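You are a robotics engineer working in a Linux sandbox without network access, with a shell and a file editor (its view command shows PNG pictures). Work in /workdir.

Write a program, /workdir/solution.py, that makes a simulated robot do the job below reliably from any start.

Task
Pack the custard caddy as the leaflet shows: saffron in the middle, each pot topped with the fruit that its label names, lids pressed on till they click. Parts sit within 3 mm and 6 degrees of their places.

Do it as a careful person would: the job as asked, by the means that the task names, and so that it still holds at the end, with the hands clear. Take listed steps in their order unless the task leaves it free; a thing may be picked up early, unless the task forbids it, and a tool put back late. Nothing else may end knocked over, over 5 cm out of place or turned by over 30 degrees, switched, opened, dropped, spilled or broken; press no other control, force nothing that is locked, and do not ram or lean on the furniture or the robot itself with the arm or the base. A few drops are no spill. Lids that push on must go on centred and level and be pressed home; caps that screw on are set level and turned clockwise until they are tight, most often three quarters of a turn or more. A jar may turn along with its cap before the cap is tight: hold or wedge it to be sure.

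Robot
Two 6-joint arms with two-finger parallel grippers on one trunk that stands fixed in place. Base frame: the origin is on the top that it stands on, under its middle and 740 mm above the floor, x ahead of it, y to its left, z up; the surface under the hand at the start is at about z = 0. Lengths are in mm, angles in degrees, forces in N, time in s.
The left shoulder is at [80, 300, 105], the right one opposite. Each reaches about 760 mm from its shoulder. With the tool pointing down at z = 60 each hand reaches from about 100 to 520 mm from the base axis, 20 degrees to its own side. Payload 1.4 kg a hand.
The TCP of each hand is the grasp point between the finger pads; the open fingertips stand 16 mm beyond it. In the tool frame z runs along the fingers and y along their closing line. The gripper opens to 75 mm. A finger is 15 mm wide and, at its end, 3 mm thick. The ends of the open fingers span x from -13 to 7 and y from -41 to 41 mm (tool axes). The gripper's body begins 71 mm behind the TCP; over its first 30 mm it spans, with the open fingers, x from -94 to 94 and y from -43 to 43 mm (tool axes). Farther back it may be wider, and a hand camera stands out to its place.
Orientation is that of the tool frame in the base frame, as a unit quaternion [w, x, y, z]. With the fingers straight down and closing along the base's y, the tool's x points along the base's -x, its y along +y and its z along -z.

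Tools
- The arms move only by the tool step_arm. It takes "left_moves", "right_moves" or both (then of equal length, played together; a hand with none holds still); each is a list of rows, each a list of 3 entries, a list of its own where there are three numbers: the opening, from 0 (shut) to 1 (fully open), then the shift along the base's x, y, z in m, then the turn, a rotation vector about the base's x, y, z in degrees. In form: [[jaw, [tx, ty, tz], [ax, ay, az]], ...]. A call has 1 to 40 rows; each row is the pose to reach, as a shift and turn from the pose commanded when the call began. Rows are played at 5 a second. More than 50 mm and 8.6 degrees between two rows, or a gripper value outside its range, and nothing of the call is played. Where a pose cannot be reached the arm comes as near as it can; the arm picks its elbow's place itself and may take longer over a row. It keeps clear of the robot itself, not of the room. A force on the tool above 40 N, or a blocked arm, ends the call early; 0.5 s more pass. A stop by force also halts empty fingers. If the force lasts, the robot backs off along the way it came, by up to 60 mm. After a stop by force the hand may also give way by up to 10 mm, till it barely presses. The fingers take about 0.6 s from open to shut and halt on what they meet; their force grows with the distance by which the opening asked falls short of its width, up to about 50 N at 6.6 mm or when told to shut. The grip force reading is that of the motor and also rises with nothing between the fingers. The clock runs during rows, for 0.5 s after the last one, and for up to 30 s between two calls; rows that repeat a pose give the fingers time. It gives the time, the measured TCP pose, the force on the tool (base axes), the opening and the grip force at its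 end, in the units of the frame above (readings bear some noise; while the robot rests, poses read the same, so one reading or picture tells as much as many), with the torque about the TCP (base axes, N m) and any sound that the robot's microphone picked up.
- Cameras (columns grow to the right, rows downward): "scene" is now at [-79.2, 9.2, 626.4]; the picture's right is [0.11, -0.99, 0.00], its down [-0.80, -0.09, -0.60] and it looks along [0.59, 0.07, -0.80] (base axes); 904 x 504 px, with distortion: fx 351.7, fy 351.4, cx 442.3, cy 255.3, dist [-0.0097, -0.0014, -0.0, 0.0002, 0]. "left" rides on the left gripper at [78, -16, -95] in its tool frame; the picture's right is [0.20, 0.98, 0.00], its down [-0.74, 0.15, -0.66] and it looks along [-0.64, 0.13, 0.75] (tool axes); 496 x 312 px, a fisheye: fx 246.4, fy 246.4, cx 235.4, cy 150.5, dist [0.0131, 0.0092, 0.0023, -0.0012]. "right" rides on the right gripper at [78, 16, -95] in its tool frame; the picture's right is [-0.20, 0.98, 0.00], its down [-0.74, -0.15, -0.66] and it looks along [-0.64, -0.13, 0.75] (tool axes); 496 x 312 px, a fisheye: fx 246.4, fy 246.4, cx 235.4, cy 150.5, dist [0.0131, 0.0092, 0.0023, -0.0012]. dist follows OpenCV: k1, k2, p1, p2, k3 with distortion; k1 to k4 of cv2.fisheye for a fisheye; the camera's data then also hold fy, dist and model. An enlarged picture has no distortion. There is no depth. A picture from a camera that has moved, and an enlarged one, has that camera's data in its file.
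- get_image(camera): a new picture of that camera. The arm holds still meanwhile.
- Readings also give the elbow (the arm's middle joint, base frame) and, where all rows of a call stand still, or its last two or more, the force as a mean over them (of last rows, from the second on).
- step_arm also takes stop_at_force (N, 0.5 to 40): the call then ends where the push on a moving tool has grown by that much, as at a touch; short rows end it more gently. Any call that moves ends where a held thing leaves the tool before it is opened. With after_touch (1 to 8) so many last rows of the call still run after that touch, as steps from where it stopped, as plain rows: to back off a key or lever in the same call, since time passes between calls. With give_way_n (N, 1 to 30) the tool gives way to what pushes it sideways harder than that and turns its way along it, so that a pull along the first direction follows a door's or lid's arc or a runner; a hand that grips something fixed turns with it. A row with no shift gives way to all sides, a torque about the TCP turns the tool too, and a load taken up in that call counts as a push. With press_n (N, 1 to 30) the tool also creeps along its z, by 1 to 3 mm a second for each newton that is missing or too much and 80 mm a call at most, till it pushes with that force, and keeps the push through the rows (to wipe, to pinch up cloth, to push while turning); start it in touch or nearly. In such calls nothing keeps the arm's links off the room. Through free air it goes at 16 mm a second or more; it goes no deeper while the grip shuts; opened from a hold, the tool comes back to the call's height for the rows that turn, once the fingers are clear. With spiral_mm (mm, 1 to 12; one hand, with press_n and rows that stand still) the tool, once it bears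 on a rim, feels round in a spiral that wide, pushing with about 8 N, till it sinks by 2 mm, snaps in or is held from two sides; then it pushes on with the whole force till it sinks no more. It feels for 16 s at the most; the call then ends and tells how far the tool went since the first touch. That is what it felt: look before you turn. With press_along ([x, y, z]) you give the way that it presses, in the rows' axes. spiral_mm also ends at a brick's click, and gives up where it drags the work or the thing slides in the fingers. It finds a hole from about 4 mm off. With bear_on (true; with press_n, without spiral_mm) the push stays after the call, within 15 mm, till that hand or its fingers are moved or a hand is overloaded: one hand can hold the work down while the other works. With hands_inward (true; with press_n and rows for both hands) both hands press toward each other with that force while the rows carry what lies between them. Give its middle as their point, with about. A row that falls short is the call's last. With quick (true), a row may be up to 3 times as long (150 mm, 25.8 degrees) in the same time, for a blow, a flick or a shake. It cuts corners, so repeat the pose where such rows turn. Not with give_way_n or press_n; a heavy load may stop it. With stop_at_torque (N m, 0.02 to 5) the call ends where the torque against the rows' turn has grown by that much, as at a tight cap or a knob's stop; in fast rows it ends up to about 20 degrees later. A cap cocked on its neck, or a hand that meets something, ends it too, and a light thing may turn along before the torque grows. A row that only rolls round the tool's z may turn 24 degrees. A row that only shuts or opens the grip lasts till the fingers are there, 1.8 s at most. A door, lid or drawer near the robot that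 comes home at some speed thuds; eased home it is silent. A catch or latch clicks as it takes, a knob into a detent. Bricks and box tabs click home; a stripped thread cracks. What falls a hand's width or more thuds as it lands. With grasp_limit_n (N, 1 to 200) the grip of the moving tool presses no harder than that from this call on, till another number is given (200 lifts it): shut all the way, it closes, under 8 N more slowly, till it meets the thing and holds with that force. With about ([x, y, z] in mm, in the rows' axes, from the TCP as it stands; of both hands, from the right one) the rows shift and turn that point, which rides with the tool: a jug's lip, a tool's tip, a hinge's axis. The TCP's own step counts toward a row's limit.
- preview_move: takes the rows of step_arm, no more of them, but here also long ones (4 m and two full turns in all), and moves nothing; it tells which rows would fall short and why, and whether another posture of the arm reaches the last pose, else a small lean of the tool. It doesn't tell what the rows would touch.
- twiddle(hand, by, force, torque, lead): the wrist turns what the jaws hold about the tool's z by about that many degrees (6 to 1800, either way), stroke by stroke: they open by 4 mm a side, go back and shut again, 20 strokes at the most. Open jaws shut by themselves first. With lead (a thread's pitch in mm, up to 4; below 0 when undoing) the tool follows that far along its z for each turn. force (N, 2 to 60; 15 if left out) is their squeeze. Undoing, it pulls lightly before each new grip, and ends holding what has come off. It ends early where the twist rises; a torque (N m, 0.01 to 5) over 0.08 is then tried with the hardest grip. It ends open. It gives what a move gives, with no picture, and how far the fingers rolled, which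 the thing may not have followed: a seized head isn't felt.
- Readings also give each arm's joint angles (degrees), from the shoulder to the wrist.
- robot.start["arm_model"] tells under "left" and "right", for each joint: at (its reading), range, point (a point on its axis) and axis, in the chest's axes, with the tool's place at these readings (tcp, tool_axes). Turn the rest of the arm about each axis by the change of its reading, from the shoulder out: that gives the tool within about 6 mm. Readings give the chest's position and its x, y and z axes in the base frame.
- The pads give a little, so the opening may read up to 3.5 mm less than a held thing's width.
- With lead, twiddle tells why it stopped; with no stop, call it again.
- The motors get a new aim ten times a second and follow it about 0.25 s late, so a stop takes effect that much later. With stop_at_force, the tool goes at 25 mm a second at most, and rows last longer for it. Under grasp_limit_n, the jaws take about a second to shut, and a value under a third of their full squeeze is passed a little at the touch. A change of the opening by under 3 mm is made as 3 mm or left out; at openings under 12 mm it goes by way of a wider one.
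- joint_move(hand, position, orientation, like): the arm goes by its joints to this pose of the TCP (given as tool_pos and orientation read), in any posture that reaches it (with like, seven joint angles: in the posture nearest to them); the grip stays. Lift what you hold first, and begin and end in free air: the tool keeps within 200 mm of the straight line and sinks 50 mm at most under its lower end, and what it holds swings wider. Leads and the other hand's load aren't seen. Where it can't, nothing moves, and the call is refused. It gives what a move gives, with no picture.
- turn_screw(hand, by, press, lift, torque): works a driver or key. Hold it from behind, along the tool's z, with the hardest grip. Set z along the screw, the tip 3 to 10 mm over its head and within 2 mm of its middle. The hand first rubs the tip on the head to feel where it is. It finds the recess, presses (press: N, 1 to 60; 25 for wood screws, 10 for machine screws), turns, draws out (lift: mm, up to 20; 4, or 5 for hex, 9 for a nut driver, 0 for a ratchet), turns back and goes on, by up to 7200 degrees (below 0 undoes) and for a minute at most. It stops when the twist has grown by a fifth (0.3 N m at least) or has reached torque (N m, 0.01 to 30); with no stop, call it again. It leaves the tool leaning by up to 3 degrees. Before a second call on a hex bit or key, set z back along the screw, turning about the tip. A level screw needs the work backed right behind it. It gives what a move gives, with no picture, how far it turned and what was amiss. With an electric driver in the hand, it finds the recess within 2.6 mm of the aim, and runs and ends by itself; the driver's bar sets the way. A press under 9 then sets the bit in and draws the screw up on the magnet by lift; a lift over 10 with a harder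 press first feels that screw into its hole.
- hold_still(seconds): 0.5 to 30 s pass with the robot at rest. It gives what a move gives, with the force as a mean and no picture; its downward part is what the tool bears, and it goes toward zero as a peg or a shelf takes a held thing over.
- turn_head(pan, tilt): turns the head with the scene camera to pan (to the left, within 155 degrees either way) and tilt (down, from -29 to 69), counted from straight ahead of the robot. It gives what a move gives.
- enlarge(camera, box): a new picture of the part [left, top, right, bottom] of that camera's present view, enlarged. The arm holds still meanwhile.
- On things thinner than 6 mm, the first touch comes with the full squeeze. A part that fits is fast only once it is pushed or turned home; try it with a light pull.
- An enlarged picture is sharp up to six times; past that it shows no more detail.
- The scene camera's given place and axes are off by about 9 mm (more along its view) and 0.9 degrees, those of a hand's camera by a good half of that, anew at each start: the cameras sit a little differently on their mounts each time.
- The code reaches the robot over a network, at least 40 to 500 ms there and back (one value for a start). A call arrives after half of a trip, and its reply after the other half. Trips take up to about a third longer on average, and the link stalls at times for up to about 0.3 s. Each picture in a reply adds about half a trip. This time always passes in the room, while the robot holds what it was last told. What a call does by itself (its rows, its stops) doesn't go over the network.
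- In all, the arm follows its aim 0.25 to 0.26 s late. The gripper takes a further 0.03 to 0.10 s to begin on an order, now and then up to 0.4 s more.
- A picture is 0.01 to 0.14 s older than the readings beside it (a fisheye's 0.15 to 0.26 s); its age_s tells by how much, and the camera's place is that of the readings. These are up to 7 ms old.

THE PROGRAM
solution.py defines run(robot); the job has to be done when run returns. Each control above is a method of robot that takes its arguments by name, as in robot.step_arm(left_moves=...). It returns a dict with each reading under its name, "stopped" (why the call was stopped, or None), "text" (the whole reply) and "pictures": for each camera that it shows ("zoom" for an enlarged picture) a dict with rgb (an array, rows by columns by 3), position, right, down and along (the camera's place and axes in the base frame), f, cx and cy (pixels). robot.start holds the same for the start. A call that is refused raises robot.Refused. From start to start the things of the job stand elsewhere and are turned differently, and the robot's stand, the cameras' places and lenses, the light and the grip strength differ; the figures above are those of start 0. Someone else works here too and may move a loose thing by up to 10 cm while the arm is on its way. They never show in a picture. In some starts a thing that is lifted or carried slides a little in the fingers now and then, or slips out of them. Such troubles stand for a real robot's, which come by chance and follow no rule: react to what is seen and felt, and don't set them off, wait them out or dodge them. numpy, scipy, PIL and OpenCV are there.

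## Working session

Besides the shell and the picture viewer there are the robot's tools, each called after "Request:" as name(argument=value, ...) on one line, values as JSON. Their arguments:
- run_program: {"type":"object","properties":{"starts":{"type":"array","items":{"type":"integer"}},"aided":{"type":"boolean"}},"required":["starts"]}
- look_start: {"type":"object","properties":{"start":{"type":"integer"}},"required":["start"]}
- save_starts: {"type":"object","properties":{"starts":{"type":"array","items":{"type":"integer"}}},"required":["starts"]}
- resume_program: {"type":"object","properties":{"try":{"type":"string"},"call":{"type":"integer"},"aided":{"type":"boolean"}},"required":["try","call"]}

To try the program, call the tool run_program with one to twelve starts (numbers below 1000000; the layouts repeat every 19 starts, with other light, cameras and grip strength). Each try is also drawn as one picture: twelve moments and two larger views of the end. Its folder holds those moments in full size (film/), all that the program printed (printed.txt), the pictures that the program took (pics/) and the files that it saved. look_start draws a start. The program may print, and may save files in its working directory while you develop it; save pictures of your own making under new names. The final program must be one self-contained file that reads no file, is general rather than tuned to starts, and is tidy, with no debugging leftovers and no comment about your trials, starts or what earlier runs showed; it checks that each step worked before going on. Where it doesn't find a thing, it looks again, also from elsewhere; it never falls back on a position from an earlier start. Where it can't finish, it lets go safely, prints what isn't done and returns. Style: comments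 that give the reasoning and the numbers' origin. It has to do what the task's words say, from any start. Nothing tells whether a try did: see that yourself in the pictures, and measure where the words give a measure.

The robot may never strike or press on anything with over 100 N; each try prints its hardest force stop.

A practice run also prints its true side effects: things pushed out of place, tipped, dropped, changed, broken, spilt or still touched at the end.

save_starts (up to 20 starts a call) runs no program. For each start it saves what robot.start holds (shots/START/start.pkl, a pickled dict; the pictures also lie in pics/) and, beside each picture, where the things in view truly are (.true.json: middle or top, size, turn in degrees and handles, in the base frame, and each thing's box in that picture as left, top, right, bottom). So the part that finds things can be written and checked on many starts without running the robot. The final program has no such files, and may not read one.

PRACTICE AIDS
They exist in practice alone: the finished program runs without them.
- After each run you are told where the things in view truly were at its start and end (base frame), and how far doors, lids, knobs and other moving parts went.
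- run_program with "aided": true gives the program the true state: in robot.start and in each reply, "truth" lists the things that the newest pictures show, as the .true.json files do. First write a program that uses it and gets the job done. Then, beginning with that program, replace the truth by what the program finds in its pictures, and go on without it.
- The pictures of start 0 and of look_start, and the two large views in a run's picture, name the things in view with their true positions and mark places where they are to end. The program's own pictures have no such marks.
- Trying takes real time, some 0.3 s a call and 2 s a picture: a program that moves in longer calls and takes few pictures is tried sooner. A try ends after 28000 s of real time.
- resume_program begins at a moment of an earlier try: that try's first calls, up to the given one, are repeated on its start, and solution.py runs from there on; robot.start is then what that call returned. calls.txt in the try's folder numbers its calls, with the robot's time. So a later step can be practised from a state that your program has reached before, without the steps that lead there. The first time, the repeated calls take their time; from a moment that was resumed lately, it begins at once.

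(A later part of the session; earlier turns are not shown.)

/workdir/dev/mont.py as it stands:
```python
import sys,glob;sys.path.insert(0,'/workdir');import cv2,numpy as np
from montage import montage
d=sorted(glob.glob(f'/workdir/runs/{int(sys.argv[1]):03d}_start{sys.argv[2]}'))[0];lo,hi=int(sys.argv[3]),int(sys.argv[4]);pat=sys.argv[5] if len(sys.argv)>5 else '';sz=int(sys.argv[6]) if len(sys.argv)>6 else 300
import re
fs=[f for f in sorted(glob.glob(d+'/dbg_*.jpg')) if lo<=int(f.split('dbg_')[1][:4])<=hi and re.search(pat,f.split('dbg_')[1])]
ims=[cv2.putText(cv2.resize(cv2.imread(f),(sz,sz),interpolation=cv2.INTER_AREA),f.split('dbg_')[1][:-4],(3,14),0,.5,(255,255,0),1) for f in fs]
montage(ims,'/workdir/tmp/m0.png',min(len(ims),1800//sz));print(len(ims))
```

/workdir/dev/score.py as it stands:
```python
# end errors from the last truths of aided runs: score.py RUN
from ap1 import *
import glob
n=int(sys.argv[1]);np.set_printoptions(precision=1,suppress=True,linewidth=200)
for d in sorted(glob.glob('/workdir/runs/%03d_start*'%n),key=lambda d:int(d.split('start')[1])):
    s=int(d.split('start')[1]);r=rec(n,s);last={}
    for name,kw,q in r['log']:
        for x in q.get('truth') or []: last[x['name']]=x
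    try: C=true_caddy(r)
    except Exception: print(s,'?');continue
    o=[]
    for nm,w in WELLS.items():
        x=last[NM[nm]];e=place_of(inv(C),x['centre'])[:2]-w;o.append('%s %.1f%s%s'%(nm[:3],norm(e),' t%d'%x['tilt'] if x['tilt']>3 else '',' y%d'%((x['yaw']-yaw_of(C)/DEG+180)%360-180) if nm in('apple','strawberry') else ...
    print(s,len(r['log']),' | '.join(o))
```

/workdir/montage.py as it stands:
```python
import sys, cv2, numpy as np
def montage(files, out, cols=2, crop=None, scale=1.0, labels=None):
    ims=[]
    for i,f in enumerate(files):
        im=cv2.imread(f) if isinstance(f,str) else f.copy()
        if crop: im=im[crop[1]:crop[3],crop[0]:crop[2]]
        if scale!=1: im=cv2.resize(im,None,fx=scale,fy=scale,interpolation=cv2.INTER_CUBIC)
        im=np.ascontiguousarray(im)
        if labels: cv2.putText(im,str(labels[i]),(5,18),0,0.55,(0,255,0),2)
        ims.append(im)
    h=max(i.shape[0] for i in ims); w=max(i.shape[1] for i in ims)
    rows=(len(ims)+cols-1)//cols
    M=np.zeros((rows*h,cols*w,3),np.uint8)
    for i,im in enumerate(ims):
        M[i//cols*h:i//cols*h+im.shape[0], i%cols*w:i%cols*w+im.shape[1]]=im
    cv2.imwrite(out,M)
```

Request:
run_program(starts=[237,238,239,240,241,242,243,244,245,246,247,248], aided=true)

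```text
start 237: the program ran to its end; ended at 883 s after 497 calls; force stops 0; side effects: none; picture: runs/039_start237/film.png
truly, at the start (base frame, mm): custard caddy middle [339.0, 13.0, 15.0], turned -90.0 degrees; saffron tin middle [512.0, 404.0, 24.0], turned 45.0 degrees; custard pot middle [299.0, 411.0, 37.0], turned -40.0 degrees; custard pot middle [316.0, 276.0, 37.0], turned 83.0 degrees; custard pot middle [220.0, 318.0, 27.0], turned -143.0 degrees; custard pot middle [415.0, 264.0, 37.0], turned 83.0 degrees; ripe strawberry middle [288.0, -185.0, 24.0], turned 90.0 degrees; seedless grape middle [520.0, -265.0, 11.0], turned -58.0 degrees; apple piece middle [238.0, -250.0, 17.0], turned 59.0 degrees; banana slice middle [288.0, -133.0, 13.0], turned 29.0 degrees; dome lid middle [318.0, -271.0, 32.0], turned 90.0 degrees; dome lid middle [369.0, -451.0, 22.0], turned -117.0 degrees; dome lid middle [424.0, -232.0, 32.0], turned -3.0 degrees; dome lid middle [468.0, -384.0, 32.0], turned -151.0 degrees; pot board middle [366.0, 274.0, 5.0], turned -97.0 degrees; lid board middle [368.0, -275.0, 5.0], turned -90.0 degrees
truly, at the end (base frame, mm): custard caddy middle [339.0, 13.0, 15.0], turned -90.0 degrees; saffron tin middle [341.0, 12.0, 31.0], turned -28.0 degrees; custard pot middle [292.0, -38.0, 38.0], turned -64.0 degrees; custard pot middle [391.0, -37.0, 38.0], turned 83.0 degrees; custard pot middle [291.0, 62.0, 38.0], turned -138.0 degrees; custard pot middle [391.0, 63.0, 38.0], turned 93.0 degrees; ripe strawberry middle [291.0, 63.0, 69.0], turned -86.0 degrees; seedless grape middle [291.0, -39.0, 66.0], turned 15.0 degrees; apple piece middle [392.0, 63.0, 66.0], turned -90.0 degrees; banana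 slice middle [393.0, -38.0, 63.0], turned -29.0 degrees; dome lid middle [291.0, 62.0, 79.0], turned 100.0 degrees; dome lid middle [391.0, -37.0, 79.0], turned -127.0 degrees; dome lid middle [391.0, 63.0, 79.0], turned 57.0 degrees; dome lid middle [292.0, -38.0, 79.0], turned -131.0 degrees; lid board middle [368.0, -275.0, 5.0], turned -90.0 degrees; pot board middle [366.0, 274.0, 5.0], turned -97.0 degrees
The caddy is packed.
calls 497 real 883 cpu 108

start 238: the program ran to its end; ended at 794 s after 495 calls; force stops 0; side effects: none; picture: runs/039_start238/film.png
truly, at the start (base frame, mm): custard caddy middle [334.0, 102.0, 15.0], turned -89.0 degrees; saffron tin middle [271.0, 307.0, 30.0], turned -114.0 degrees; custard pot middle [220.0, 404.0, 27.0], turned -126.0 degrees; custard pot middle [319.0, 380.0, 37.0], turned 85.0 degrees; custard pot middle [415.0, 527.0, 32.0], turned -121.0 degrees; custard pot middle [426.0, 399.0, 37.0], turned 22.0 degrees; ripe strawberry middle [191.0, -17.0, 14.0], turned -44.0 degrees; seedless grape middle [387.0, -65.0, 11.0], turned -41.0 degrees; apple piece middle [247.0, -123.0, 16.0], turned 59.0 degrees; banana slice middle [243.0, 513.0, 8.0], turned -12.0 degrees; dome lid middle [329.0, -184.0, 32.0], turned 84.0 degrees; dome lid middle [287.0, -366.0, 26.0], turned 55.0 degrees; dome lid middle [422.0, -270.0, 32.0], turned -55.0 degrees; dome lid middle [434.0, -384.0, 22.0], turned -138.0 degrees; lemon wedge middle [361.0, 287.0, 20.0], turned 170.0 degrees; pot board middle [369.0, 379.0, 5.0], turned -95.0 degrees
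truly, at the end (base frame, mm): custard caddy middle [334.0, 102.0, 15.0], turned -89.0 degrees; saffron tin middle [337.0, 102.0, 31.0], turned -98.0 degrees; custard pot middle [387.0, 153.0, 38.0], turned 49.0 degrees; custard pot middle [388.0, 53.0, 38.0], turned 91.0 degrees; custard pot middle [286.0, 151.0, 38.0], turned 145.0 degrees; custard pot middle [287.0, 52.0, 38.0], turned -53.0 degrees; ripe strawberry middle [288.0, 149.0, 69.0], turned -93.0 degrees; seedless grape middle [287.0, 51.0, 66.0], turned -56.0 degrees; apple piece middle [385.0, 153.0, 66.0], turned -89.0 degrees; banana slice middle [388.0, 52.0, 63.0], turned -47.0 degrees; dome lid middle [286.0, 152.0, 80.0], turned 104.0 degrees; dome lid middle [386.0, 154.0, 80.0], turned -164.0 degrees; dome lid middle [388.0, 53.0, 79.0], turned -70.0 degrees; dome lid middle [287.0, 52.0, 79.0], turned -128.0 degrees; lemon wedge middle [361.0, 287.0, 20.0], turned 170.0 degrees; pot board middle [369.0, 379.0, 5.0], turned -95.0 degrees
The caddy is packed.
calls 495 real 838 cpu 109

start 239: the program ran to its end; ended at 1000 s after 530 calls; force stops 0; side effects: none; picture: runs/039_start239/film.png
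truly, at the start (base frame, mm): custard caddy middle [367.0, 0.0, 15.0], turned -90.0 degrees; saffron tin middle [458.0, 384.0, 30.0], turned -99.0 degrees; custard pot middle [535.0, 261.0, 27.0], turned 66.0 degrees; custard pot middle [312.0, 290.0, 37.0], turned -174.0 degrees; custard pot middle [227.0, 160.0, 32.0], turned -63.0 degrees; custard pot middle [418.0, 271.0, 37.0], turned 90.0 degrees; ripe strawberry middle [225.0, -89.0, 14.0], turned 18.0 degrees; seedless grape middle [468.0, -125.0, 11.0], turned 169.0 degrees; apple piece middle [431.0, -427.0, 11.0], turned 94.0 degrees; banana slice middle [218.0, 271.0, 8.0], turned 165.0 degrees; dome lid middle [318.0, -271.0, 32.0], turned 90.0 degrees; dome lid middle [517.0, -346.0, 26.0], turned -54.0 degrees; dome lid middle [395.0, -314.0, 32.0], turned 81.0 degrees; dome lid middle [238.0, -424.0, 26.0], turned 61.0 degrees; pot board middle [368.0, 275.0, 5.0], turned -90.0 degrees; lid board middle [368.0, -275.0, 5.0], turned -90.0 degrees
truly, at the end (base frame, mm): custard caddy middle [368.0, 0.0, 15.0], turned -90.0 degrees; saffron tin middle [370.0, 0.0, 31.0], turned -169.0 degrees; custard pot middle [319.0, 50.0, 38.0], turned 16.0 degrees; custard pot middle [420.0, 50.0, 38.0], turned -114.0 degrees; custard pot middle [420.0, -49.0, 38.0], turned -107.0 degrees; custard pot middle [320.0, -51.0, 38.0], turned 70.0 degrees; ripe strawberry middle [322.0, 50.0, 69.0], turned -89.0 degrees; seedless grape middle [319.0, -49.0, 66.0], turned 138.0 degrees; apple piece middle [420.0, 52.0, 66.0], turned -90.0 degrees; banana slice middle [419.0, -50.0, 63.0], turned 71.0 degrees; dome lid middle [320.0, -51.0, 79.0], turned 65.0 degrees; dome lid middle [420.0, -49.0, 80.0], turned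 -14.0 degrees; dome lid middle [319.0, 50.0, 79.0], turned 91.0 degrees; dome lid middle [420.0, 50.0, 79.0], turned -134.0 degrees; lid board middle [368.0, -275.0, 5.0], turned -90.0 degrees; pot board middle [368.0, 275.0, 5.0], turned -90.0 degrees
The caddy is packed.
calls 530 real 965 cpu 123

start 240: the program ran to its end; ended at 791 s after 496 calls; force stops 0; side effects: none; picture: runs/039_start240/film.png
truly, at the start (base frame, mm): custard caddy middle [337.0, 98.0, 15.0], turned -103.0 degrees; saffron tin middle [473.0, 261.0, 30.0], turned -128.0 degrees; custard pot middle [307.0, 522.0, 33.0], turned -45.0 degrees; custard pot middle [318.0, 371.0, 37.0], turned 90.0 degrees; custard pot middle [226.0, 388.0, 32.0], turned -6.0 degrees; custard pot middle [420.0, 390.0, 37.0], turned -13.0 degrees; ripe strawberry middle [210.0, -131.0, 14.0], turned 102.0 degrees; seedless grape middle [367.0, -87.0, 21.0], turned 163.0 degrees; apple piece middle [416.0, -273.0, 21.0], turned 21.0 degrees; banana slice middle [214.0, 320.0, 8.0], turned 124.0 degrees; dome lid middle [340.0, -189.0, 32.0], turned -61.0 degrees; dome lid middle [342.0, -320.0, 29.0], turned 130.0 degrees; dome lid middle [422.0, -170.0, 32.0], turned 93.0 degrees; dome lid middle [509.0, -248.0, 29.0], turned 157.0 degrees; lemon wedge middle [368.0, 283.0, 20.0], turned 175.0 degrees; pot board middle [368.0, 375.0, 5.0], turned -90.0 degrees
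truly, at the end (base frame, mm): custard caddy middle [337.0, 98.0, 15.0], turned -103.0 degrees; saffron tin middle [339.0, 97.0, 31.0], turned -166.0 degrees; custard pot middle [303.0, 158.0, 38.0], turned -153.0 degrees; custard pot middle [377.0, 37.0, 38.0], turned 76.0 degrees; custard pot middle [400.0, 136.0, 38.0], turned -119.0 degrees; custard pot middle [280.0, 60.0, 38.0], turned 138.0 degrees; ripe strawberry middle [304.0, 158.0, 69.0], turned -109.0 degrees; seedless grape middle [279.0, 59.0, 66.0], turned -118.0 degrees; apple piece middle [400.0, 136.0, 66.0], turned -102.0 degrees; banana slice middle [377.0, 37.0, 63.0], turned 36.0 degrees; dome lid middle [377.0, 38.0, 80.0], turned -75.0 degrees; dome lid middle [303.0, 158.0, 79.0], turned -104.0 degrees; dome lid middle [280.0, 60.0, 79.0], turned 110.0 degrees; dome lid middle [400.0, 136.0, 79.0], turned -151.0 degrees; pot board middle [368.0, 375.0, 5.0], turned -90.0 degrees; lemon wedge middle [368.0, 282.0, 20.0], turned 175.0 degrees
The caddy is packed.
calls 496 real 806 cpu 97

start 241: the program ran to its end; ended at 821 s after 503 calls; force stops 0; side effects: none; picture: runs/039_start241/film.png
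truly, at the start (base frame, mm): custard caddy middle [334.0, 35.0, 15.0], turned -96.0 degrees; saffron tin middle [219.0, 225.0, 18.0], turned -82.0 degrees; custard pot middle [323.0, 462.0, 27.0], turned 44.0 degrees; custard pot middle [318.0, 298.0, 37.0], turned 95.0 degrees; custard pot middle [223.0, 332.0, 32.0], turned -24.0 degrees; custard pot middle [400.0, 302.0, 37.0], turned 118.0 degrees; ripe strawberry middle [205.0, -207.0, 14.0], turned -137.0 degrees; seedless grape middle [479.0, -129.0, 11.0], turned 33.0 degrees; apple piece middle [192.0, -135.0, 11.0], turned 126.0 degrees; banana slice middle [449.0, 371.0, 18.0], turned 93.0 degrees; dome lid middle [318.0, -271.0, 32.0], turned 90.0 degrees; dome lid middle [325.0, -437.0, 22.0], turned 93.0 degrees; dome lid middle [418.0, -271.0, 32.0], turned 90.0 degrees; dome lid middle [479.0, -420.0, 27.0], turned 173.0 degrees; pot board middle [368.0, 305.0, 5.0], turned -85.0 degrees; lid board middle [368.0, -275.0, 5.0], turned -90.0 degrees
truly, at the end (base frame, mm): custard caddy middle [334.0, 35.0, 15.0], turned -96.0 degrees; saffron tin middle [336.0, 35.0, 31.0], turned 49.0 degrees; custard pot middle [380.0, -21.0, 38.0], turned -78.0 degrees; custard pot middle [281.0, -11.0, 38.0], turned 73.0 degrees; custard pot middle [292.0, 90.0, 38.0], turned -125.0 degrees; custard pot middle [391.0, 79.0, 38.0], turned 116.0 degrees; ripe strawberry middle [294.0, 89.0, 69.0], turned -94.0 degrees; seedless grape middle [281.0, -10.0, 66.0], turned 26.0 degrees; apple piece middle [392.0, 78.0, 66.0], turned -96.0 degrees; banana slice middle [383.0, -21.0, 63.0], turned 37.0 degrees; dome lid middle [292.0, 90.0, 79.0], turned 103.0 degrees; dome lid middle [281.0, -11.0, 79.0],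 turned 153.0 degrees; dome lid middle [380.0, -21.0, 79.0], turned 69.0 degrees; dome lid middle [391.0, 79.0, 80.0], turned -80.0 degrees; lid board middle [368.0, -275.0, 5.0], turned -90.0 degrees; pot board middle [368.0, 305.0, 5.0], turned -85.0 degrees
Starting afresh: the lid isn't where it was.
The caddy is packed.
calls 503 real 849 cpu 122

start 242: the program ran to its end; ended at 1140 s after 579 calls; force stops 0; side effects: none; picture: runs/039_start242/film.png
truly, at the start (base frame, mm): custard caddy middle [346.0, 10.0, 15.0], turned -72.0 degrees; saffron tin middle [370.0, 455.0, 20.0], turned 173.0 degrees; custard pot middle [274.0, 222.0, 37.0], turned 91.0 degrees; custard pot middle [318.0, 303.0, 37.0], turned 90.0 degrees; custard pot middle [526.0, 277.0, 27.0], turned -12.0 degrees; custard pot middle [418.0, 303.0, 37.0], turned 90.0 degrees; ripe strawberry middle [202.0, -156.0, 14.0], turned -143.0 degrees; seedless grape middle [401.0, -371.0, 21.0], turned -175.0 degrees; apple piece middle [512.0, -365.0, 11.0], turned -176.0 degrees; banana slice middle [460.0, 158.0, 14.0], turned 176.0 degrees; dome lid middle [325.0, -278.0, 32.0], turned -76.0 degrees; dome lid middle [521.0, -270.0, 22.0], turned -143.0 degrees; dome lid middle [412.0, -279.0, 32.0], turned 84.0 degrees; dome lid middle [372.0, -452.0, 22.0], turned 40.0 degrees; pot board middle [368.0, 307.0, 5.0], turned -90.0 degrees; lid board middle [363.0, -271.0, 5.0], turned -91.0 degrees
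truly, at the end (base frame, mm): custard caddy middle [346.0, 10.0, 15.0], turned -72.0 degrees; saffron tin middle [349.0, 11.0, 31.0], turned 122.0 degrees; custard pot middle [316.0, -53.0, 38.0], turned 84.0 degrees; custard pot middle [381.0, 74.0, 38.0], turned 103.0 degrees; custard pot middle [286.0, 43.0, 38.0], turned -76.0 degrees; custard pot middle [411.0, -22.0, 38.0], turned 78.0 degrees; ripe strawberry middle [288.0, 42.0, 69.0], turned -74.0 degrees; seedless grape middle [316.0, -53.0, 66.0], turned -130.0 degrees; apple piece middle [381.0, 74.0, 66.0], turned -74.0 degrees; banana slice middle [412.0, -21.0, 63.0], turned -151.0 degrees; dome lid middle [286.0, 43.0, 79.0], turned -63.0 degrees; dome lid middle [316.0, -53.0, 79.0], turned -135.0 degrees; dome lid middle [411.0, -22.0, 79.0], turned 62.0 degrees; dome lid middle [381.0, 74.0, 79.0], turned 138.0 degrees; pot board middle [368.0, 307.0, 5.0], turned -90.0 degrees; lid board middle [364.0, -272.0, 5.0], turned -91.0 degrees
Starting afresh: the pot isn't where it was.
Starting afresh: something is in the fingers' way at the apple.
The caddy is packed.
calls 579 real 1127 cpu 174

start 243: the program ran to its end; ended at 815 s after 488 calls; force stops 0; side effects: none; picture: runs/039_start243/film.png
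truly, at the start (base frame, mm): custard caddy middle [335.0, -2.0, 15.0], turned -98.0 degrees; saffron tin middle [224.0, 179.0, 20.0], turned 83.0 degrees; custard pot middle [276.0, 440.0, 27.0], turned -172.0 degrees; custard pot middle [318.0, 271.0, 37.0], turned 90.0 degrees; custard pot middle [506.0, 282.0, 32.0], turned -33.0 degrees; custard pot middle [399.0, 268.0, 37.0], turned 116.0 degrees; ripe strawberry middle [210.0, -202.0, 14.0], turned 138.0 degrees; seedless grape middle [451.0, -350.0, 21.0], turned -53.0 degrees; apple piece middle [502.0, -389.0, 15.0], turned -103.0 degrees; banana slice middle [261.0, 272.0, 18.0], turned 102.0 degrees; dome lid middle [328.0, -249.0, 32.0], turned -87.0 degrees; dome lid middle [383.0, -414.0, 30.0], turned -5.0 degrees; dome lid middle [418.0, -271.0, 32.0], turned 90.0 degrees; dome lid middle [525.0, -293.0, 22.0], turned 17.0 degrees; pot board middle [368.0, 275.0, 5.0], turned -90.0 degrees; lid board middle [368.0, -275.0, 5.0], turned -90.0 degrees
truly, at the end (base frame, mm): custard caddy middle [335.0, -2.0, 15.0], turned -98.0 degrees; saffron tin middle [336.0, -3.0, 31.0], turned -71.0 degrees; custard pot middle [379.0, -59.0, 38.0], turned 34.0 degrees; custard pot middle [280.0, -45.0, 38.0], turned -178.0 degrees; custard pot middle [294.0, 54.0, 38.0], turned -51.0 degrees; custard pot middle [393.0, 40.0, 38.0], turned 112.0 degrees; ripe strawberry middle [296.0, 53.0, 69.0], turned -93.0 degrees; seedless grape middle [279.0, -45.0, 66.0], turned 18.0 degrees; apple piece middle [394.0, 41.0, 66.0], turned -98.0 degrees; banana slice middle [380.0, -59.0, 63.0], turned 98.0 degrees; dome lid middle [295.0, 54.0, 80.0], turned -75.0 degrees; dome lid middle [393.0, 40.0, 79.0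], turned 116.0 degrees; dome lid middle [379.0, -59.0, 80.0], turned 67.0 degrees; dome lid middle [280.0, -45.0, 79.0], turned 84.0 degrees; pot board middle [368.0, 275.0, 5.0], turned -90.0 degrees; lid board middle [368.0, -275.0, 5.0], turned -90.0 degrees
The caddy is packed.
calls 488 real 881 cpu 118

start 244: the program ran to its end; ended at 894 s after 521 calls; force stops 0; side effects: none; picture: runs/039_start244/film.png
truly, at the start (base frame, mm): custard caddy middle [314.0, -109.0, 15.0], turned 177.0 degrees; saffron tin middle [454.0, 66.0, 30.0], turned -88.0 degrees; custard pot middle [414.0, 321.0, 27.0], turned 153.0 degrees; custard pot middle [320.0, 148.0, 37.0], turned 92.0 degrees; custard pot middle [512.0, 186.0, 32.0], turned 150.0 degrees; custard pot middle [417.0, 199.0, 37.0], turned 166.0 degrees; ripe strawberry middle [288.0, -285.0, 24.0], turned 90.0 degrees; seedless grape middle [218.0, -378.0, 11.0], turned -25.0 degrees; apple piece middle [235.0, -320.0, 16.0], turned -92.0 degrees; banana slice middle [235.0, 258.0, 14.0], turned 75.0 degrees; dome lid middle [318.0, -371.0, 32.0], turned 90.0 degrees; dome lid middle [354.0, -551.0, 22.0], turned -101.0 degrees; dome lid middle [418.0, -371.0, 32.0], turned 90.0 degrees; dome lid middle [354.0, -444.0, 32.0], turned -179.0 degrees; lid board middle [368.0, -375.0, 5.0], turned -90.0 degrees; pot board middle [370.0, 154.0, 5.0], turned -88.0 degrees
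truly, at the end (base frame, mm): custard caddy middle [314.0, -109.0, 15.0], turned 177.0 degrees; saffron tin middle [314.0, -112.0, 31.0], turned -145.0 degrees; custard pot middle [366.0, -65.0, 38.0], turned 150.0 degrees; custard pot middle [361.0, -165.0, 38.0], turned 70.0 degrees; custard pot middle [267.0, -59.0, 38.0], turned 124.0 degrees; custard pot middle [261.0, -159.0, 38.0], turned 88.0 degrees; ripe strawberry middle [368.0, -64.0, 69.0], turned -179.0 degrees; seedless grape middle [267.0, -59.0, 66.0], turned -159.0 degrees; apple piece middle [360.0, -163.0, 66.0], turned 175.0 degrees; banana slice middle [261.0, -159.0, 63.0], turned 160.0 degrees; dome lid middle [361.0, -165.0, 79.0], turned 132.0 degrees; dome lid middle [261.0, -159.0, 80.0], turned 105.0 degrees; dome lid middle [366.0, -65.0, 79.0], turned 147.0 degrees; dome lid middle [267.0, -59.0, 79.0], turned -97.0 degrees; lid board middle [368.0, -375.0, 5.0], turned -90.0 degrees; pot board middle [370.0, 154.0, 5.0], turned -88.0 degrees
The caddy is packed.
calls 521 real 998 cpu 146

start 245: the program ran to its end; ended at 1151 s after 589 calls; force stops 0; side effects: fc banana broken; picture: runs/039_start245/film.png
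truly, at the start (base frame, mm): custard caddy middle [317.0, 0.0, 15.0], turned -90.0 degrees; saffron tin middle [214.0, 129.0, 25.0], turned 175.0 degrees; custard pot middle [483.0, 284.0, 27.0], turned -61.0 degrees; custard pot middle [268.0, 271.0, 37.0], turned 90.0 degrees; custard pot middle [355.0, 416.0, 34.0], turned 64.0 degrees; custard pot middle [361.0, 320.0, 37.0], turned 13.0 degrees; ripe strawberry middle [164.0, -107.0, 14.0], turned 43.0 degrees; seedless grape middle [221.0, -129.0, 11.0], turned -79.0 degrees; apple piece middle [171.0, -162.0, 11.0], turned 165.0 degrees; banana slice middle [265.0, 400.0, 18.0], turned -91.0 degrees; dome lid middle [268.0, -271.0, 32.0], turned 90.0 degrees; dome lid middle [285.0, -399.0, 32.0], turned -61.0 degrees; dome lid middle [368.0, -271.0, 32.0], turned 90.0 degrees; dome lid middle [371.0, -160.0, 32.0], turned -90.0 degrees; pot board middle [318.0, 275.0, 5.0], turned -90.0 degrees; lid board middle [318.0, -275.0, 5.0], turned -90.0 degrees
truly, at the end (base frame, mm): custard caddy middle [318.0, 0.0, 15.0], turned -90.0 degrees; saffron tin middle [321.0, 0.0, 31.0], turned -119.0 degrees; custard pot middle [270.0, 50.0, 38.0], turned -130.0 degrees; custard pot middle [269.0, -50.0, 38.0], turned -29.0 degrees; custard pot middle [369.0, 50.0, 38.0], turned -69.0 degrees; custard pot middle [370.0, -51.0, 38.0], turned -51.0 degrees; ripe strawberry middle [270.0, 48.0, 69.0], turned -83.0 degrees; seedless grape middle [221.0, -129.0, 11.0], turned -79.0 degrees; apple piece middle [369.0, 50.0, 66.0], turned -90.0 degrees; banana slice middle [376.0, -54.0, 62.0], turned -156.0 degrees; dome lid middle [268.0, -271.0, 32.0], turned 90.0 degrees; dome lid middle [285.0, -399.0,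 32.0], turned -61.0 degrees; dome lid middle [368.0, -271.0, 32.0], turned 90.0 degrees; dome lid middle [371.0, -160.0, 32.0], turned -90.0 degrees; lid board middle [318.0, -275.0, 5.0], turned -90.0 degrees; pot board middle [318.0, 275.0, 5.0], turned -90.0 degrees
Starting afresh: the banana doesn't sit in the fingers as it should.
Starting afresh: the banana isn't where it was.
Starting afresh: the banana isn't where it was.
Starting afresh: the banana isn't where it was.
Starting afresh: the banana isn't where it was.
Starting afresh: the banana doesn't sit in the fingers as it should.
Starting afresh: something is in the fingers' way at the banana.
Not done: the banana at the banana well, the grape at the grape well, the lid at the apple well, the lid at the banana well, the lid at the strawberry well, the lid at the grape well.
calls 589 real 1408 cpu 439

start 246: the program ran to its end; ended at 1216 s after 784 calls; force stops 0; side effects: none; picture: runs/039_start246/film.png
truly, at the start (base frame, mm): custard caddy middle [349.0, 67.0, 15.0], turned 180.0 degrees; saffron tin middle [398.0, 233.0, 30.0], turned -90.0 degrees; custard pot middle [384.0, 471.0, 33.0], turned 86.0 degrees; custard pot middle [258.0, 311.0, 37.0], turned 45.0 degrees; custard pot middle [268.0, 501.0, 27.0], turned 80.0 degrees; custard pot middle [368.0, 321.0, 37.0], turned 90.0 degrees; ripe strawberry middle [147.0, -161.0, 14.0], turned -19.0 degrees; seedless grape middle [207.0, -81.0, 21.0], turned 168.0 degrees; apple piece middle [201.0, -140.0, 21.0], turned 101.0 degrees; dome lid middle [264.0, -221.0, 32.0], turned -8.0 degrees; dome lid middle [234.0, -308.0, 32.0], turned -55.0 degrees; dome lid middle [366.0, -201.0, 32.0], turned 89.0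 degrees; dome lid middle [350.0, -102.0, 32.0], turned -131.0 degrees; pot board middle [318.0, 325.0, 5.0], turned -90.0 degrees; lemon wedge middle [318.0, 233.0, 20.0], turned 175.0 degrees; lid board middle [315.0, -204.0, 5.0], turned -91.0 degrees
truly, at the end (base frame, mm): custard caddy middle [350.0, 67.0, 15.0], turned 180.0 degrees; saffron tin middle [351.0, 65.0, 31.0], turned -159.0 degrees; custard pot middle [299.0, 114.0, 38.0], turned -16.0 degrees; custard pot middle [399.0, 115.0, 38.0], turned 53.0 degrees; custard pot middle [399.0, 14.0, 38.0], turned -150.0 degrees; custard pot middle [301.0, 18.0, 48.0], turned 66.0 degrees; ripe strawberry middle [398.0, 116.0, 69.0], turned -176.0 degrees; seedless grape middle [299.0, 114.0, 66.0], turned -162.0 degrees; apple piece middle [399.0, 15.0, 66.0], turned -180.0 degrees; banana slice middle [254.0, -120.0, 18.0], turned -57.0 degrees; dome lid middle [264.0, -221.0, 32.0], turned -8.0 degrees; dome lid middle [234.0, -308.0, 32.0], turned -55.0 degrees; dome lid middle [366.0, -201.0, 32.0], turned 89.0 degrees; dome lid middle [350.0, -102.0, 32.0], turned -131.0 degrees; pot board middle [318.0, 325.0, 5.0], turned -90.0 degrees; lemon wedge middle [318.0, 232.0, 20.0], turned 175.0 degrees
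Starting afresh: the fingers missed the apple.
Starting afresh: the left arm was stopped: something is in its way.
Starting afresh: the right arm was stopped: something is in its way.
Starting afresh: the banana can't be put there from this grip.
Starting afresh: the right arm was stopped: something is in its way.
Starting afresh: the banana can't be put there from this grip.
Starting afresh: the banana can't be put there from this grip.
Starting afresh: the right arm was stopped: something is in its way.
Not done: the banana at the banana well, the lid at the apple well, the lid at the banana well, the lid at the strawberry well, the lid at the grape well.
calls 784 real 1336 cpu 283

start 247: the program ran to its end; ended at 903 s after 510 calls; force stops 0; side effects: none; picture: runs/039_start247/film.png
truly, at the start (base frame, mm): custard caddy middle [363.0, 12.0, 15.0], turned -98.0 degrees; saffron tin middle [507.0, 365.0, 24.0], turned 95.0 degrees; custard pot middle [252.0, 399.0, 37.0], turned -126.0 degrees; custard pot middle [318.0, 271.0, 37.0], turned 90.0 degrees; custard pot middle [428.0, 454.0, 27.0], turned 8.0 degrees; custard pot middle [418.0, 271.0, 37.0], turned 90.0 degrees; ripe strawberry middle [203.0, -130.0, 14.0], turned 112.0 degrees; seedless grape middle [500.0, -259.0, 11.0], turned -29.0 degrees; apple piece middle [344.0, -179.0, 21.0], turned 54.0 degrees; banana slice middle [239.0, 218.0, 14.0], turned 165.0 degrees; dome lid middle [345.0, -267.0, 32.0], turned -3.0 degrees; dome lid middle [298.0, -455.0, 22.0], turned 41.0 degrees; dome lid middle [418.0, -261.0, 32.0], turned 89.0 degrees; dome lid middle [420.0, -441.0, 22.0], turned 89.0 degrees; pot board middle [368.0, 275.0, 5.0], turned -90.0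 degrees; lid board middle [368.0, -264.0, 5.0], turned -91.0 degrees
truly, at the end (base frame, mm): custard caddy middle [363.0, 12.0, 15.0], turned -98.0 degrees; saffron tin middle [365.0, 11.0, 31.0], turned 52.0 degrees; custard pot middle [308.0, -31.0, 38.0], turned 0.0 degrees; custard pot middle [421.0, 54.0, 38.0], turned -9.0 degrees; custard pot middle [322.0, 69.0, 38.0], turned -81.0 degrees; custard pot middle [407.0, -44.0, 38.0], turned 86.0 degrees; ripe strawberry middle [324.0, 67.0, 69.0], turned -98.0 degrees; seedless grape middle [307.0, -31.0, 66.0], turned 13.0 degrees; apple piece middle [422.0, 55.0, 66.0], turned -98.0 degrees; banana slice middle [408.0, -43.0, 63.0], turned 7.0 degrees; dome lid middle [407.0, -44.0, 79.0], turned -26.0 degrees; dome lid middle [421.0, 54.0, 80.0], turned 82.0 degrees; dome lid middle [322.0, 69.0, 80.0], turned 100.0 degrees; dome lid middle [308.0, -31.0, 80.0], turned 104.0 degrees; pot board middle [368.0, 275.0, 5.0], turned -90.0 degrees; lid board middle [368.0, -264.0, 5.0], turned -91.0 degrees
The caddy is packed.
calls 510 real 866 cpu 106

start 248: the program ran to its end; ended at 966 s after 537 calls; force stops 0; side effects: none; picture: runs/039_start248/film.png
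truly, at the start (base frame, mm): custard caddy middle [317.0, -100.0, 15.0], turned -90.0 degrees; saffron tin middle [234.0, 286.0, 30.0], turned -171.0 degrees; custard pot middle [177.0, 111.0, 32.0], turned 10.0 degrees; custard pot middle [289.0, 169.0, 37.0], turned 169.0 degrees; custard pot middle [160.0, 211.0, 27.0], turned 101.0 degrees; custard pot middle [368.0, 171.0, 37.0], turned 90.0 degrees; ripe strawberry middle [147.0, -181.0, 14.0], turned 153.0 degrees; seedless grape middle [161.0, -249.0, 11.0], turned 36.0 degrees; apple piece middle [238.0, -302.0, 21.0], turned -143.0 degrees; banana slice middle [235.0, 34.0, 13.0], turned 9.0 degrees; dome lid middle [262.0, -424.0, 32.0], turned 98.0 degrees; dome lid middle [297.0, -576.0, 27.0], turned 19.0 degrees; dome lid middle [373.0, -417.0, 32.0], turned 87.0 degrees; dome lid middle [390.0, -500.0, 32.0], turned -113.0 degrees; pot board middle [318.0, 175.0, 5.0], turned -90.0 degrees; lid board middle [323.0, -419.0, 5.0], turned -93.0 degrees
truly, at the end (base frame, mm): custard caddy middle [318.0, -100.0, 15.0], turned -90.0 degrees; saffron tin middle [319.0, -100.0, 31.0], turned 99.0 degrees; custard pot middle [371.0, -150.0, 38.0], turned 157.0 degrees; custard pot middle [369.0, -50.0, 38.0], turned -176.0 degrees; custard pot middle [270.0, -49.0, 38.0], turned -55.0 degrees; custard pot middle [269.0, -150.0, 38.0], turned 10.0 degrees; ripe strawberry middle [270.0, -50.0, 69.0], turned -88.0 degrees; seedless grape middle [270.0, -150.0, 66.0], turned 158.0 degrees; apple piece middle [370.0, -50.0, 66.0], turned -90.0 degrees; banana slice middle [350.0, -111.0, 44.0], turned 97.0 degrees; dome lid middle [262.0, -424.0, 32.0], turned 98.0 degrees; dome lid middle [297.0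, -576.0, 27.0], turned 19.0 degrees; dome lid middle [373.0, -417.0, 32.0], turned 87.0 degrees; dome lid middle [390.0, -500.0, 32.0], turned -113.0 degrees; lid board middle [323.0, -419.0, 5.0], turned -93.0 degrees; pot board middle [318.0, 175.0, 5.0], turned -90.0 degrees
Starting afresh: the banana slipped in the fingers.
Starting afresh: the banana can't be gripped.
Starting afresh: the banana can't be gripped.
Starting afresh: the banana can't be gripped.
Starting afresh: the banana can't be gripped.
Starting afresh: the banana can't be gripped.
Starting afresh: the banana can't be gripped.
Starting afresh: the banana can't be gripped.
Not done: the banana at the banana well, the lid at the apple well, the lid at the banana well, the lid at the strawberry well, the lid at the grape well.
calls 537 real 1317 cpu 397
```

```bash
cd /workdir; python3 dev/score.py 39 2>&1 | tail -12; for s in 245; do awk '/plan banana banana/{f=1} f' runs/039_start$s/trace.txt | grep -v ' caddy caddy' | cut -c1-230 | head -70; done
```

```text
237 497 app 1.1 y0 | ban 1.6 | str 0.9 y3 | gra 1.3
238 495 app 1.2 y0 | ban 1.2 | str 3.3 y-3 | gra 0.9
239 530 app 1.7 y0 | ban 1.3 | str 2.6 y0 | gra 1.8
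240 496 app 0.8 y1 | ban 0.8 | str 1.6 y-5 | gra 1.6
241 503 app 1.1 y0 | ban 2.6 | str 2.3 y2 | gra 0.0
242 579 app 0.6 y-1 | ban 1.0 | str 2.5 y-1 | gra 0.7
243 488 app 1.4 y0 | ban 0.9 | str 2.1 y5 | gra 1.1
244 521 app 1.9 y-1 | ban 0.0 | str 1.7 y4 | gra 0.3
245 589 app 1.1 y0 | ban 7.2 | str 2.0 y7 | gra 92.8
246 784 app 0.9 y0 | ban 141.9 | str 2.0 y3 | gra 0.5
247 510 app 1.1 y0 | ban 1.8 | str 2.3 y0 | gra 1.2
248 537 app 0.3 y0 | ban 43.6 t123 | str 0.3 y1 | gra 0.3
277 plan banana banana cost 9.1 left final (True, True, 0) lean 15 at [264. 401.  18.]
279 inspect banana sc 0.77 sh 1.00 d [1.4 1.4 1.1] [-0.   0.2  0. ] tilt 1
281 inspect banana sc 0.81 sh 1.00 d [-0.3 -0.6  0.5] [0.2 0.3 0. ] tilt 1
285 inspect banana sc 0.84 sh 1.00 d [-0.5  0.2  0.3] [ 0.1 -0.2 -0. ] tilt 1
285 before grip [ 0.3 -0.7 -0.8] [-0.4  0.2  0.2] F [-0.1, -1.0, 0.6] w 49.2   
286 gripped w 23.7 f 0.4
288 in hand banana sc 0.08 sh 0.56 d [ 0.2 -0.2  0.3] [0.3 0.2 0. ] tilt 1 (0.08 0.09)
288 TROUBLE the banana doesn't sit in the fingers as it should
303 survey cad[322,2,14] gra[227,-129,11] lem[319,184,20] ban[263,400,20] lid[377,-157,31] lid[376,-268,31] lid[275,-270,31] lid[294,-397,31]
309 pinpoint banana [263. 400.  20.] t10 -> t28 value 0.50 TRUE off [-2. -1.  1.] t0
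312 placed apple sc 0.84 sh 1.00 d [-0.7 -0.  -0. ] [0.3 1.3 0.5] tilt 1 (0.84 0.85) TRUE tilt 0 z [55.0, 77.0] local [-50.   48.5  66. ] yaw 0 seen [-50.   49.3  65.9] yaw 1
315 placed strawberry sc 0.81 sh 1.00 d [-0.3 -1.6 -0. ] [0. 0. 5.] tilt 0 (0.81 0.80) TRUE tilt 0 z [55.0, 84.0] local [-48.  -50.5  69. ] yaw 7 seen [-47.7 -50.4  69.8] yaw 5
315 plan banana banana cost 7.1 left final (True, True, 0) lean 22 at [262. 401.  19.]
317 inspect banana sc 0.55 sh 1.00 d [0.4 1.  1.3] [ 5.2 -6.5 -0.3] tilt 20
319 inspect banana sc 0.54 sh 1.00 d [ 0.3 -1.   1.2] [ 0.8 -1.3  0. ] tilt 18
322 inspect banana sc 0.54 sh 1.00 d [ 3.4  2.  -2.6] [-2.3  1.9  0.3] tilt 21
325 inspect banana sc 0.53 sh 1.00 d [ 0.4  0.8 -1.8] [-1.1  2.8 -0.3] tilt 24
327 inspect banana sc 0.54 sh 1.00 d [ 0.5 -0.3 -2.1] [-0.3  1.1 -0.2] tilt 25
327 before grip [-0.1 -0.   2.2] [ 0.3 -1.2  0.1] F [-0.7, -1.0, 0.1] w 48.6   
328 gripped w 24.6 f 3.8
330 in hand banana sc 0.65 sh 0.70 d [0.1 1.4 0.1] [-0.5  0.5  0.1] tilt 26 (0.65 0.64)
333 in hand banana sc 0.65 sh 0.71 d [1.2 0.5 0.5] [0.3 0.6 0. ] tilt 1 (0.65 0.66)
336 in hand banana sc 0.63 sh 0.71 d [1.2 0.6 0.5] [ 0.4  0.5 -0. ] tilt 0 (0.63 0.65)
341 down [-0.  -0.6  1.9] [-0.1 -0.3 -0.1] F [-0.7, -0.5, -0.2] w 24.6 1.5  
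344 placed banana sc 0.56 sh 0.87 d [ 1.1 -1.1  0. ] [ 0.8  1.6 -0. ] tilt 2 (0.56 0.64) TRUE tilt 0 z [55.0, 71.0] local [50.  49.5 63. ] yaw -67 seen [51.1 51.  63.2] yaw 25
348 placed banana sc 0.61 sh 1.00 d [-2.4  1.3  1.4] [ 8.3 17.9  0.7] tilt 20 (0.37 0.61) TRUE tilt 0 z [55.0, 71.0] local [50.  49.5 63. ] yaw -67 seen [48.6 47.6 64.6] yaw 24
348 plan banana banana cost 11.6 right final (True, True, 2) lean 22 at [373. -46.  65.]
351 inspect banana sc 0.45 sh 1.00 d [ 2.6 -1.3 -0.5] [ -7.7 -18.7  -0.3] tilt 1
354 inspect banana sc 0.30 sh 1.00 d [-0.9 -0.7 -0.2] [-0.2  0.3  0. ] tilt 0
355 inspect banana sc 0.34 sh 1.00 d [-1.  -0.7 -0.1] [-0.2  0.1  0. ] tilt 1
355 TROUBLE the banana isn't where it was
366 survey cad[322,2,14] gra[227,-129,11] lem[319,184,20] lid[377,-157,31] lid[275,-269,31] lid[294,-397,31] lid[376,-268,31]
370 search 
370 fallen banana [377. -50.  72.] t135 0.71 1.00 0.75 TRUE off [ 3. -4. 10.] t0
378 pinpoint banana [378. -51.  73.] t134 -> t31 value 0.40 TRUE off [-3.  3.  2.] t0
382 placed apple sc 0.87 sh 1.00 d [-0.7 -0.1 -0. ] [0.3 1.5 0.5] tilt 2 (0.87 0.86) TRUE tilt 0 z [55.0, 77.0] local [-50.   48.5  66. ] yaw 0 seen [-49.9  49.3  65.9] yaw 0
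385 placed strawberry sc 0.81 sh 1.00 d [-0.3 -1.6 -0. ] [0.  0.  4.9] tilt 0 (0.81 0.81) TRUE tilt 0 z [55.0, 84.0] local [-48.  -50.5  69. ] yaw 7 seen [-47.7 -50.4  69.8] yaw 5
385 plan banana banana cost 11.4 right final (True, True, 3) lean 30 at [370. -44.  64.]
388 inspect banana sc 0.58 sh 1.00 d [ 5.1 -1.8 -0.1] [5.4 8.9 1.8] tilt 41
391 inspect banana sc 0.45 sh 1.00 d [-2.2  1.   0.1] [ 1.4  1.5 -0.2] tilt 44
394 inspect banana sc 0.34 sh 1.00 d [-0.8 -3.1 -0.2] [ 0.  -1.3 -0.7] tilt 42
395 inspect banana sc 0.35 sh 1.00 d [-1.1 -2.3 -0. ] [ 4.6  0.7 -3. ] tilt 47
395 TROUBLE the banana isn't where it was
407 survey cad[322,2,14] gra[227,-129,11] lem[320,184,20] lid[377,-157,31] lid[376,-268,31] lid[294,-397,31] lid[275,-269,31]
411 search 
411 fallen banana [377. -50.  72.] t134 0.69 1.00 0.76 TRUE off [ 3. -5. 10.] t0
419 pinpoint banana [378. -51.  73.] t134 -> t100 value 0.41 TRUE off [-3.  0.  7.] t0
423 placed apple sc 0.87 sh 1.00 d [-0.7 -0.1 -0. ] [0.2 1.7 0.4] tilt 2 (0.87 0.86) TRUE tilt 0 z [55.0, 77.0] local [-50.   48.5  66. ] yaw 0 seen [-49.9  49.3  65.9] yaw 0
426 placed strawberry sc 0.80 sh 1.00 d [-0.3 -1.5 -0. ] [0.  0.  4.9] tilt 0 (0.80 0.80) TRUE tilt 0 z [55.0, 84.0] local [-48.  -50.5  69. ] yaw 7 seen [-47.8 -50.4  69.8] yaw 5
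426 plan banana banana cost 33.4 left final (False, True, 2) lean 112 at [370. -47.  69.]
428 inspect banana sc 0.46 sh 1.00 d [ 2.3 -0.1 -0. ] [  1.6   6.3 -10.7] tilt 106
432 inspect banana sc 0.50 sh 1.00 d [ 4.6 -2.4 -0. ] [-14.4 -16.1   0.8] tilt 85
436 inspect banana sc 0.34 sh 1.00 d [-7.1  3.7 -0.2] [11.2 12.5 16.3] tilt 101
436 TROUBLE the banana isn't where it was
447 survey cad[322,2,14] gra[227,-129,11] lem[320,184,20] lid[377,-157,31] lid[294,-397,31] lid[376,-268,31] lid[275,-269,31]
451 search 
451 fallen banana [377. -51.  75.] t132 0.66 1.00 0.74 TRUE off [ 2. -5. 12.] t0
459 pinpoint banana [377. -52.  75.] t132 -> t82 value 0.40 TRUE off [-1. -0.  3.] t0
463 placed apple sc 0.87 sh 1.00 d [-0.8  0.  -0. ] [0.3 1.6 0.5] tilt 2 (0.87 0.86) TRUE tilt 0 z [55.0, 77.0] local [-50.   48.5  66. ] yaw 0 seen [-50.   49.2  65.9] yaw 0
466 placed strawberry sc 0.81 sh 1.00 d [-0.2 -1.5  0. ] [0.  0.  4.8] tilt 0 (0.81 0.81) TRUE tilt 0 z [55.0, 84.0] local [-48.  -50.5  69. ] yaw 7 seen [-47.8 -50.4  69.8] yaw 5
466 plan banana banana cost 39.3 right final (False, True, 4) lean 60 at [371. -48.  65.]
470 inspect banana sc 0.44 sh 1.00 d [2.3 1.  0. ] [  5.9   4.7 -10.1] tilt 89
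473 inspect banana sc 0.38 sh 1.00 d [ 2.3 -0.7 -0.1] [-0.1 -0.1  6.2] tilt 89
473 TROUBLE the banana isn't where it was
484 survey cad[322,2,14] gra[227,-129,11] lem[319,184,20] lid[377,-157,31] lid[376,-268,31] lid[275,-269,31] lid[294,-397,31]
488 search 
488 fallen banana [377. -50.  72.] t134 0.70 1.00 0.75 TRUE off [ 3. -4.  9.] t0
496 pinpoint banana [378. -51.  72.] t134 -> t101 value 0.39 TRUE off [-4.  1.  9.] t0
500 placed apple sc 0.87 sh 1.00 d [-0.8 -0.  -0. ] [0.3 1.6 0.5] tilt 2 (0.87 0.87) TRUE tilt 0 z [55.0, 77.0] local [-50.   48.5  66. ] yaw 0 seen [-50.   49.2  65.9] yaw 0
503 placed strawberry sc 0.81 sh 1.00 d [-0.3 -1.6 -0. ] [0. 0. 5.] tilt 0 (0.81 0.81) TRUE tilt 0 z [55.0, 84.0] local [-48.  -50.5  69. ] yaw 7 seen [-47.7 -50.4  69.8] yaw 5
```

```bash
cd /workdir/dev; cat raw.py tr.py; python3 raw.py 39 245 284 289; python3 tr.py 39 245 banana 270 350; python3 mont.py 39 245 279 356 'banana' 300
```

```text
# raw.py RUN START lo hi : replies
from rp import *
r=rec(int(sys.argv[1]),int(sys.argv[2]))
for k,(name,kw,q) in enumerate(r['log'],1):
    if int(sys.argv[3])<=k<=int(sys.argv[4]):
        if name=='step_arm':
            side='left' if 'left_moves' in kw else 'right';m=kw[side+'_moves']
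            print(k,side,len(m),'jaw %.1f'%(m[-1][0]*75),np.round(np.array(m[-1][1])*1000,1),{a:b for a,b in kw.items() if 'moves' not in a},'->',q[side+'_tool_pos'],'w',q[side+'_gripper_width'],'f',q[side+'_finger_force'],'F',q[side+'_force'],q.get('heard') or '',(q['stopped'] or '')[:70])
        else: print(k,name)
# truth history of one thing: tr.py RUN START word [lo hi]
from rp import *
a=sys.argv;r=rec(int(a[1]),int(a[2]));last=None;lo,hi=(int(a[4]),int(a[5])) if len(a)>4 else (0,9999)
for k,(name,kw,q) in enumerate(r['log'],1):
    t=[(x['centre'],x['yaw'],x['tilt']) for x in q.get('truth',[]) if a[3] in x['name']]
    if t and t!=last and lo<=k<=hi: print(k,name[:4],str(t).replace('.0',''),q.get('heard') or '',end=' | ')
    if t: last=t
print()
284 left 5 jaw 49.0 [ -0.9  -4.8 -21.5] {} -> [262.1, 406.0, 32.2] w 49.2 f 0.1 F [-0.1, -1.0, 0.6]  
285 enlarge
286 left 4 jaw 24.0 [1.3 0.6 2.5] {'grasp_limit_n': 3} -> [262.1, 407.2, 32.8] w 23.7 f 0.4 F [2.4, 0.5, 0.6]  stopped in row 4 (left hand): the held thing left the tool; the comman
287 left 8 jaw 24.0 [ 0.9  1.2 43.4] {} -> [263.1, 408.7, 73.9] w 23.7 f 0.2 F [-0.1, 0.3, 0.0]  
288 enlarge
289 left 11 jaw 24.0 [ 0.1  1.1 57.6] {} -> [264.2, 409.2, 132.8] w 23.7 f 0.0 F [-0.8, -0.7, 0.2]  
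286 step [([265, 400, 18], -90, 0)]  | 287 step [([266, 401, 18], -91, 0)]  | 329 step [([267, 402, 58], -91, 0)]  | 331 step [([419, 131, 108], -136, 18)]  | 332 step [([363, -45, 89], -155, 25)]  | 335 step [([366, -49, 80], -154, 26)]  | 338 step [([365, -47, 67], -155, 25)]  | 339 step [([366, -48, 69], -155, 25)]  | 342 step [([370, -50, 63], -157, 0)]  | 
18
```

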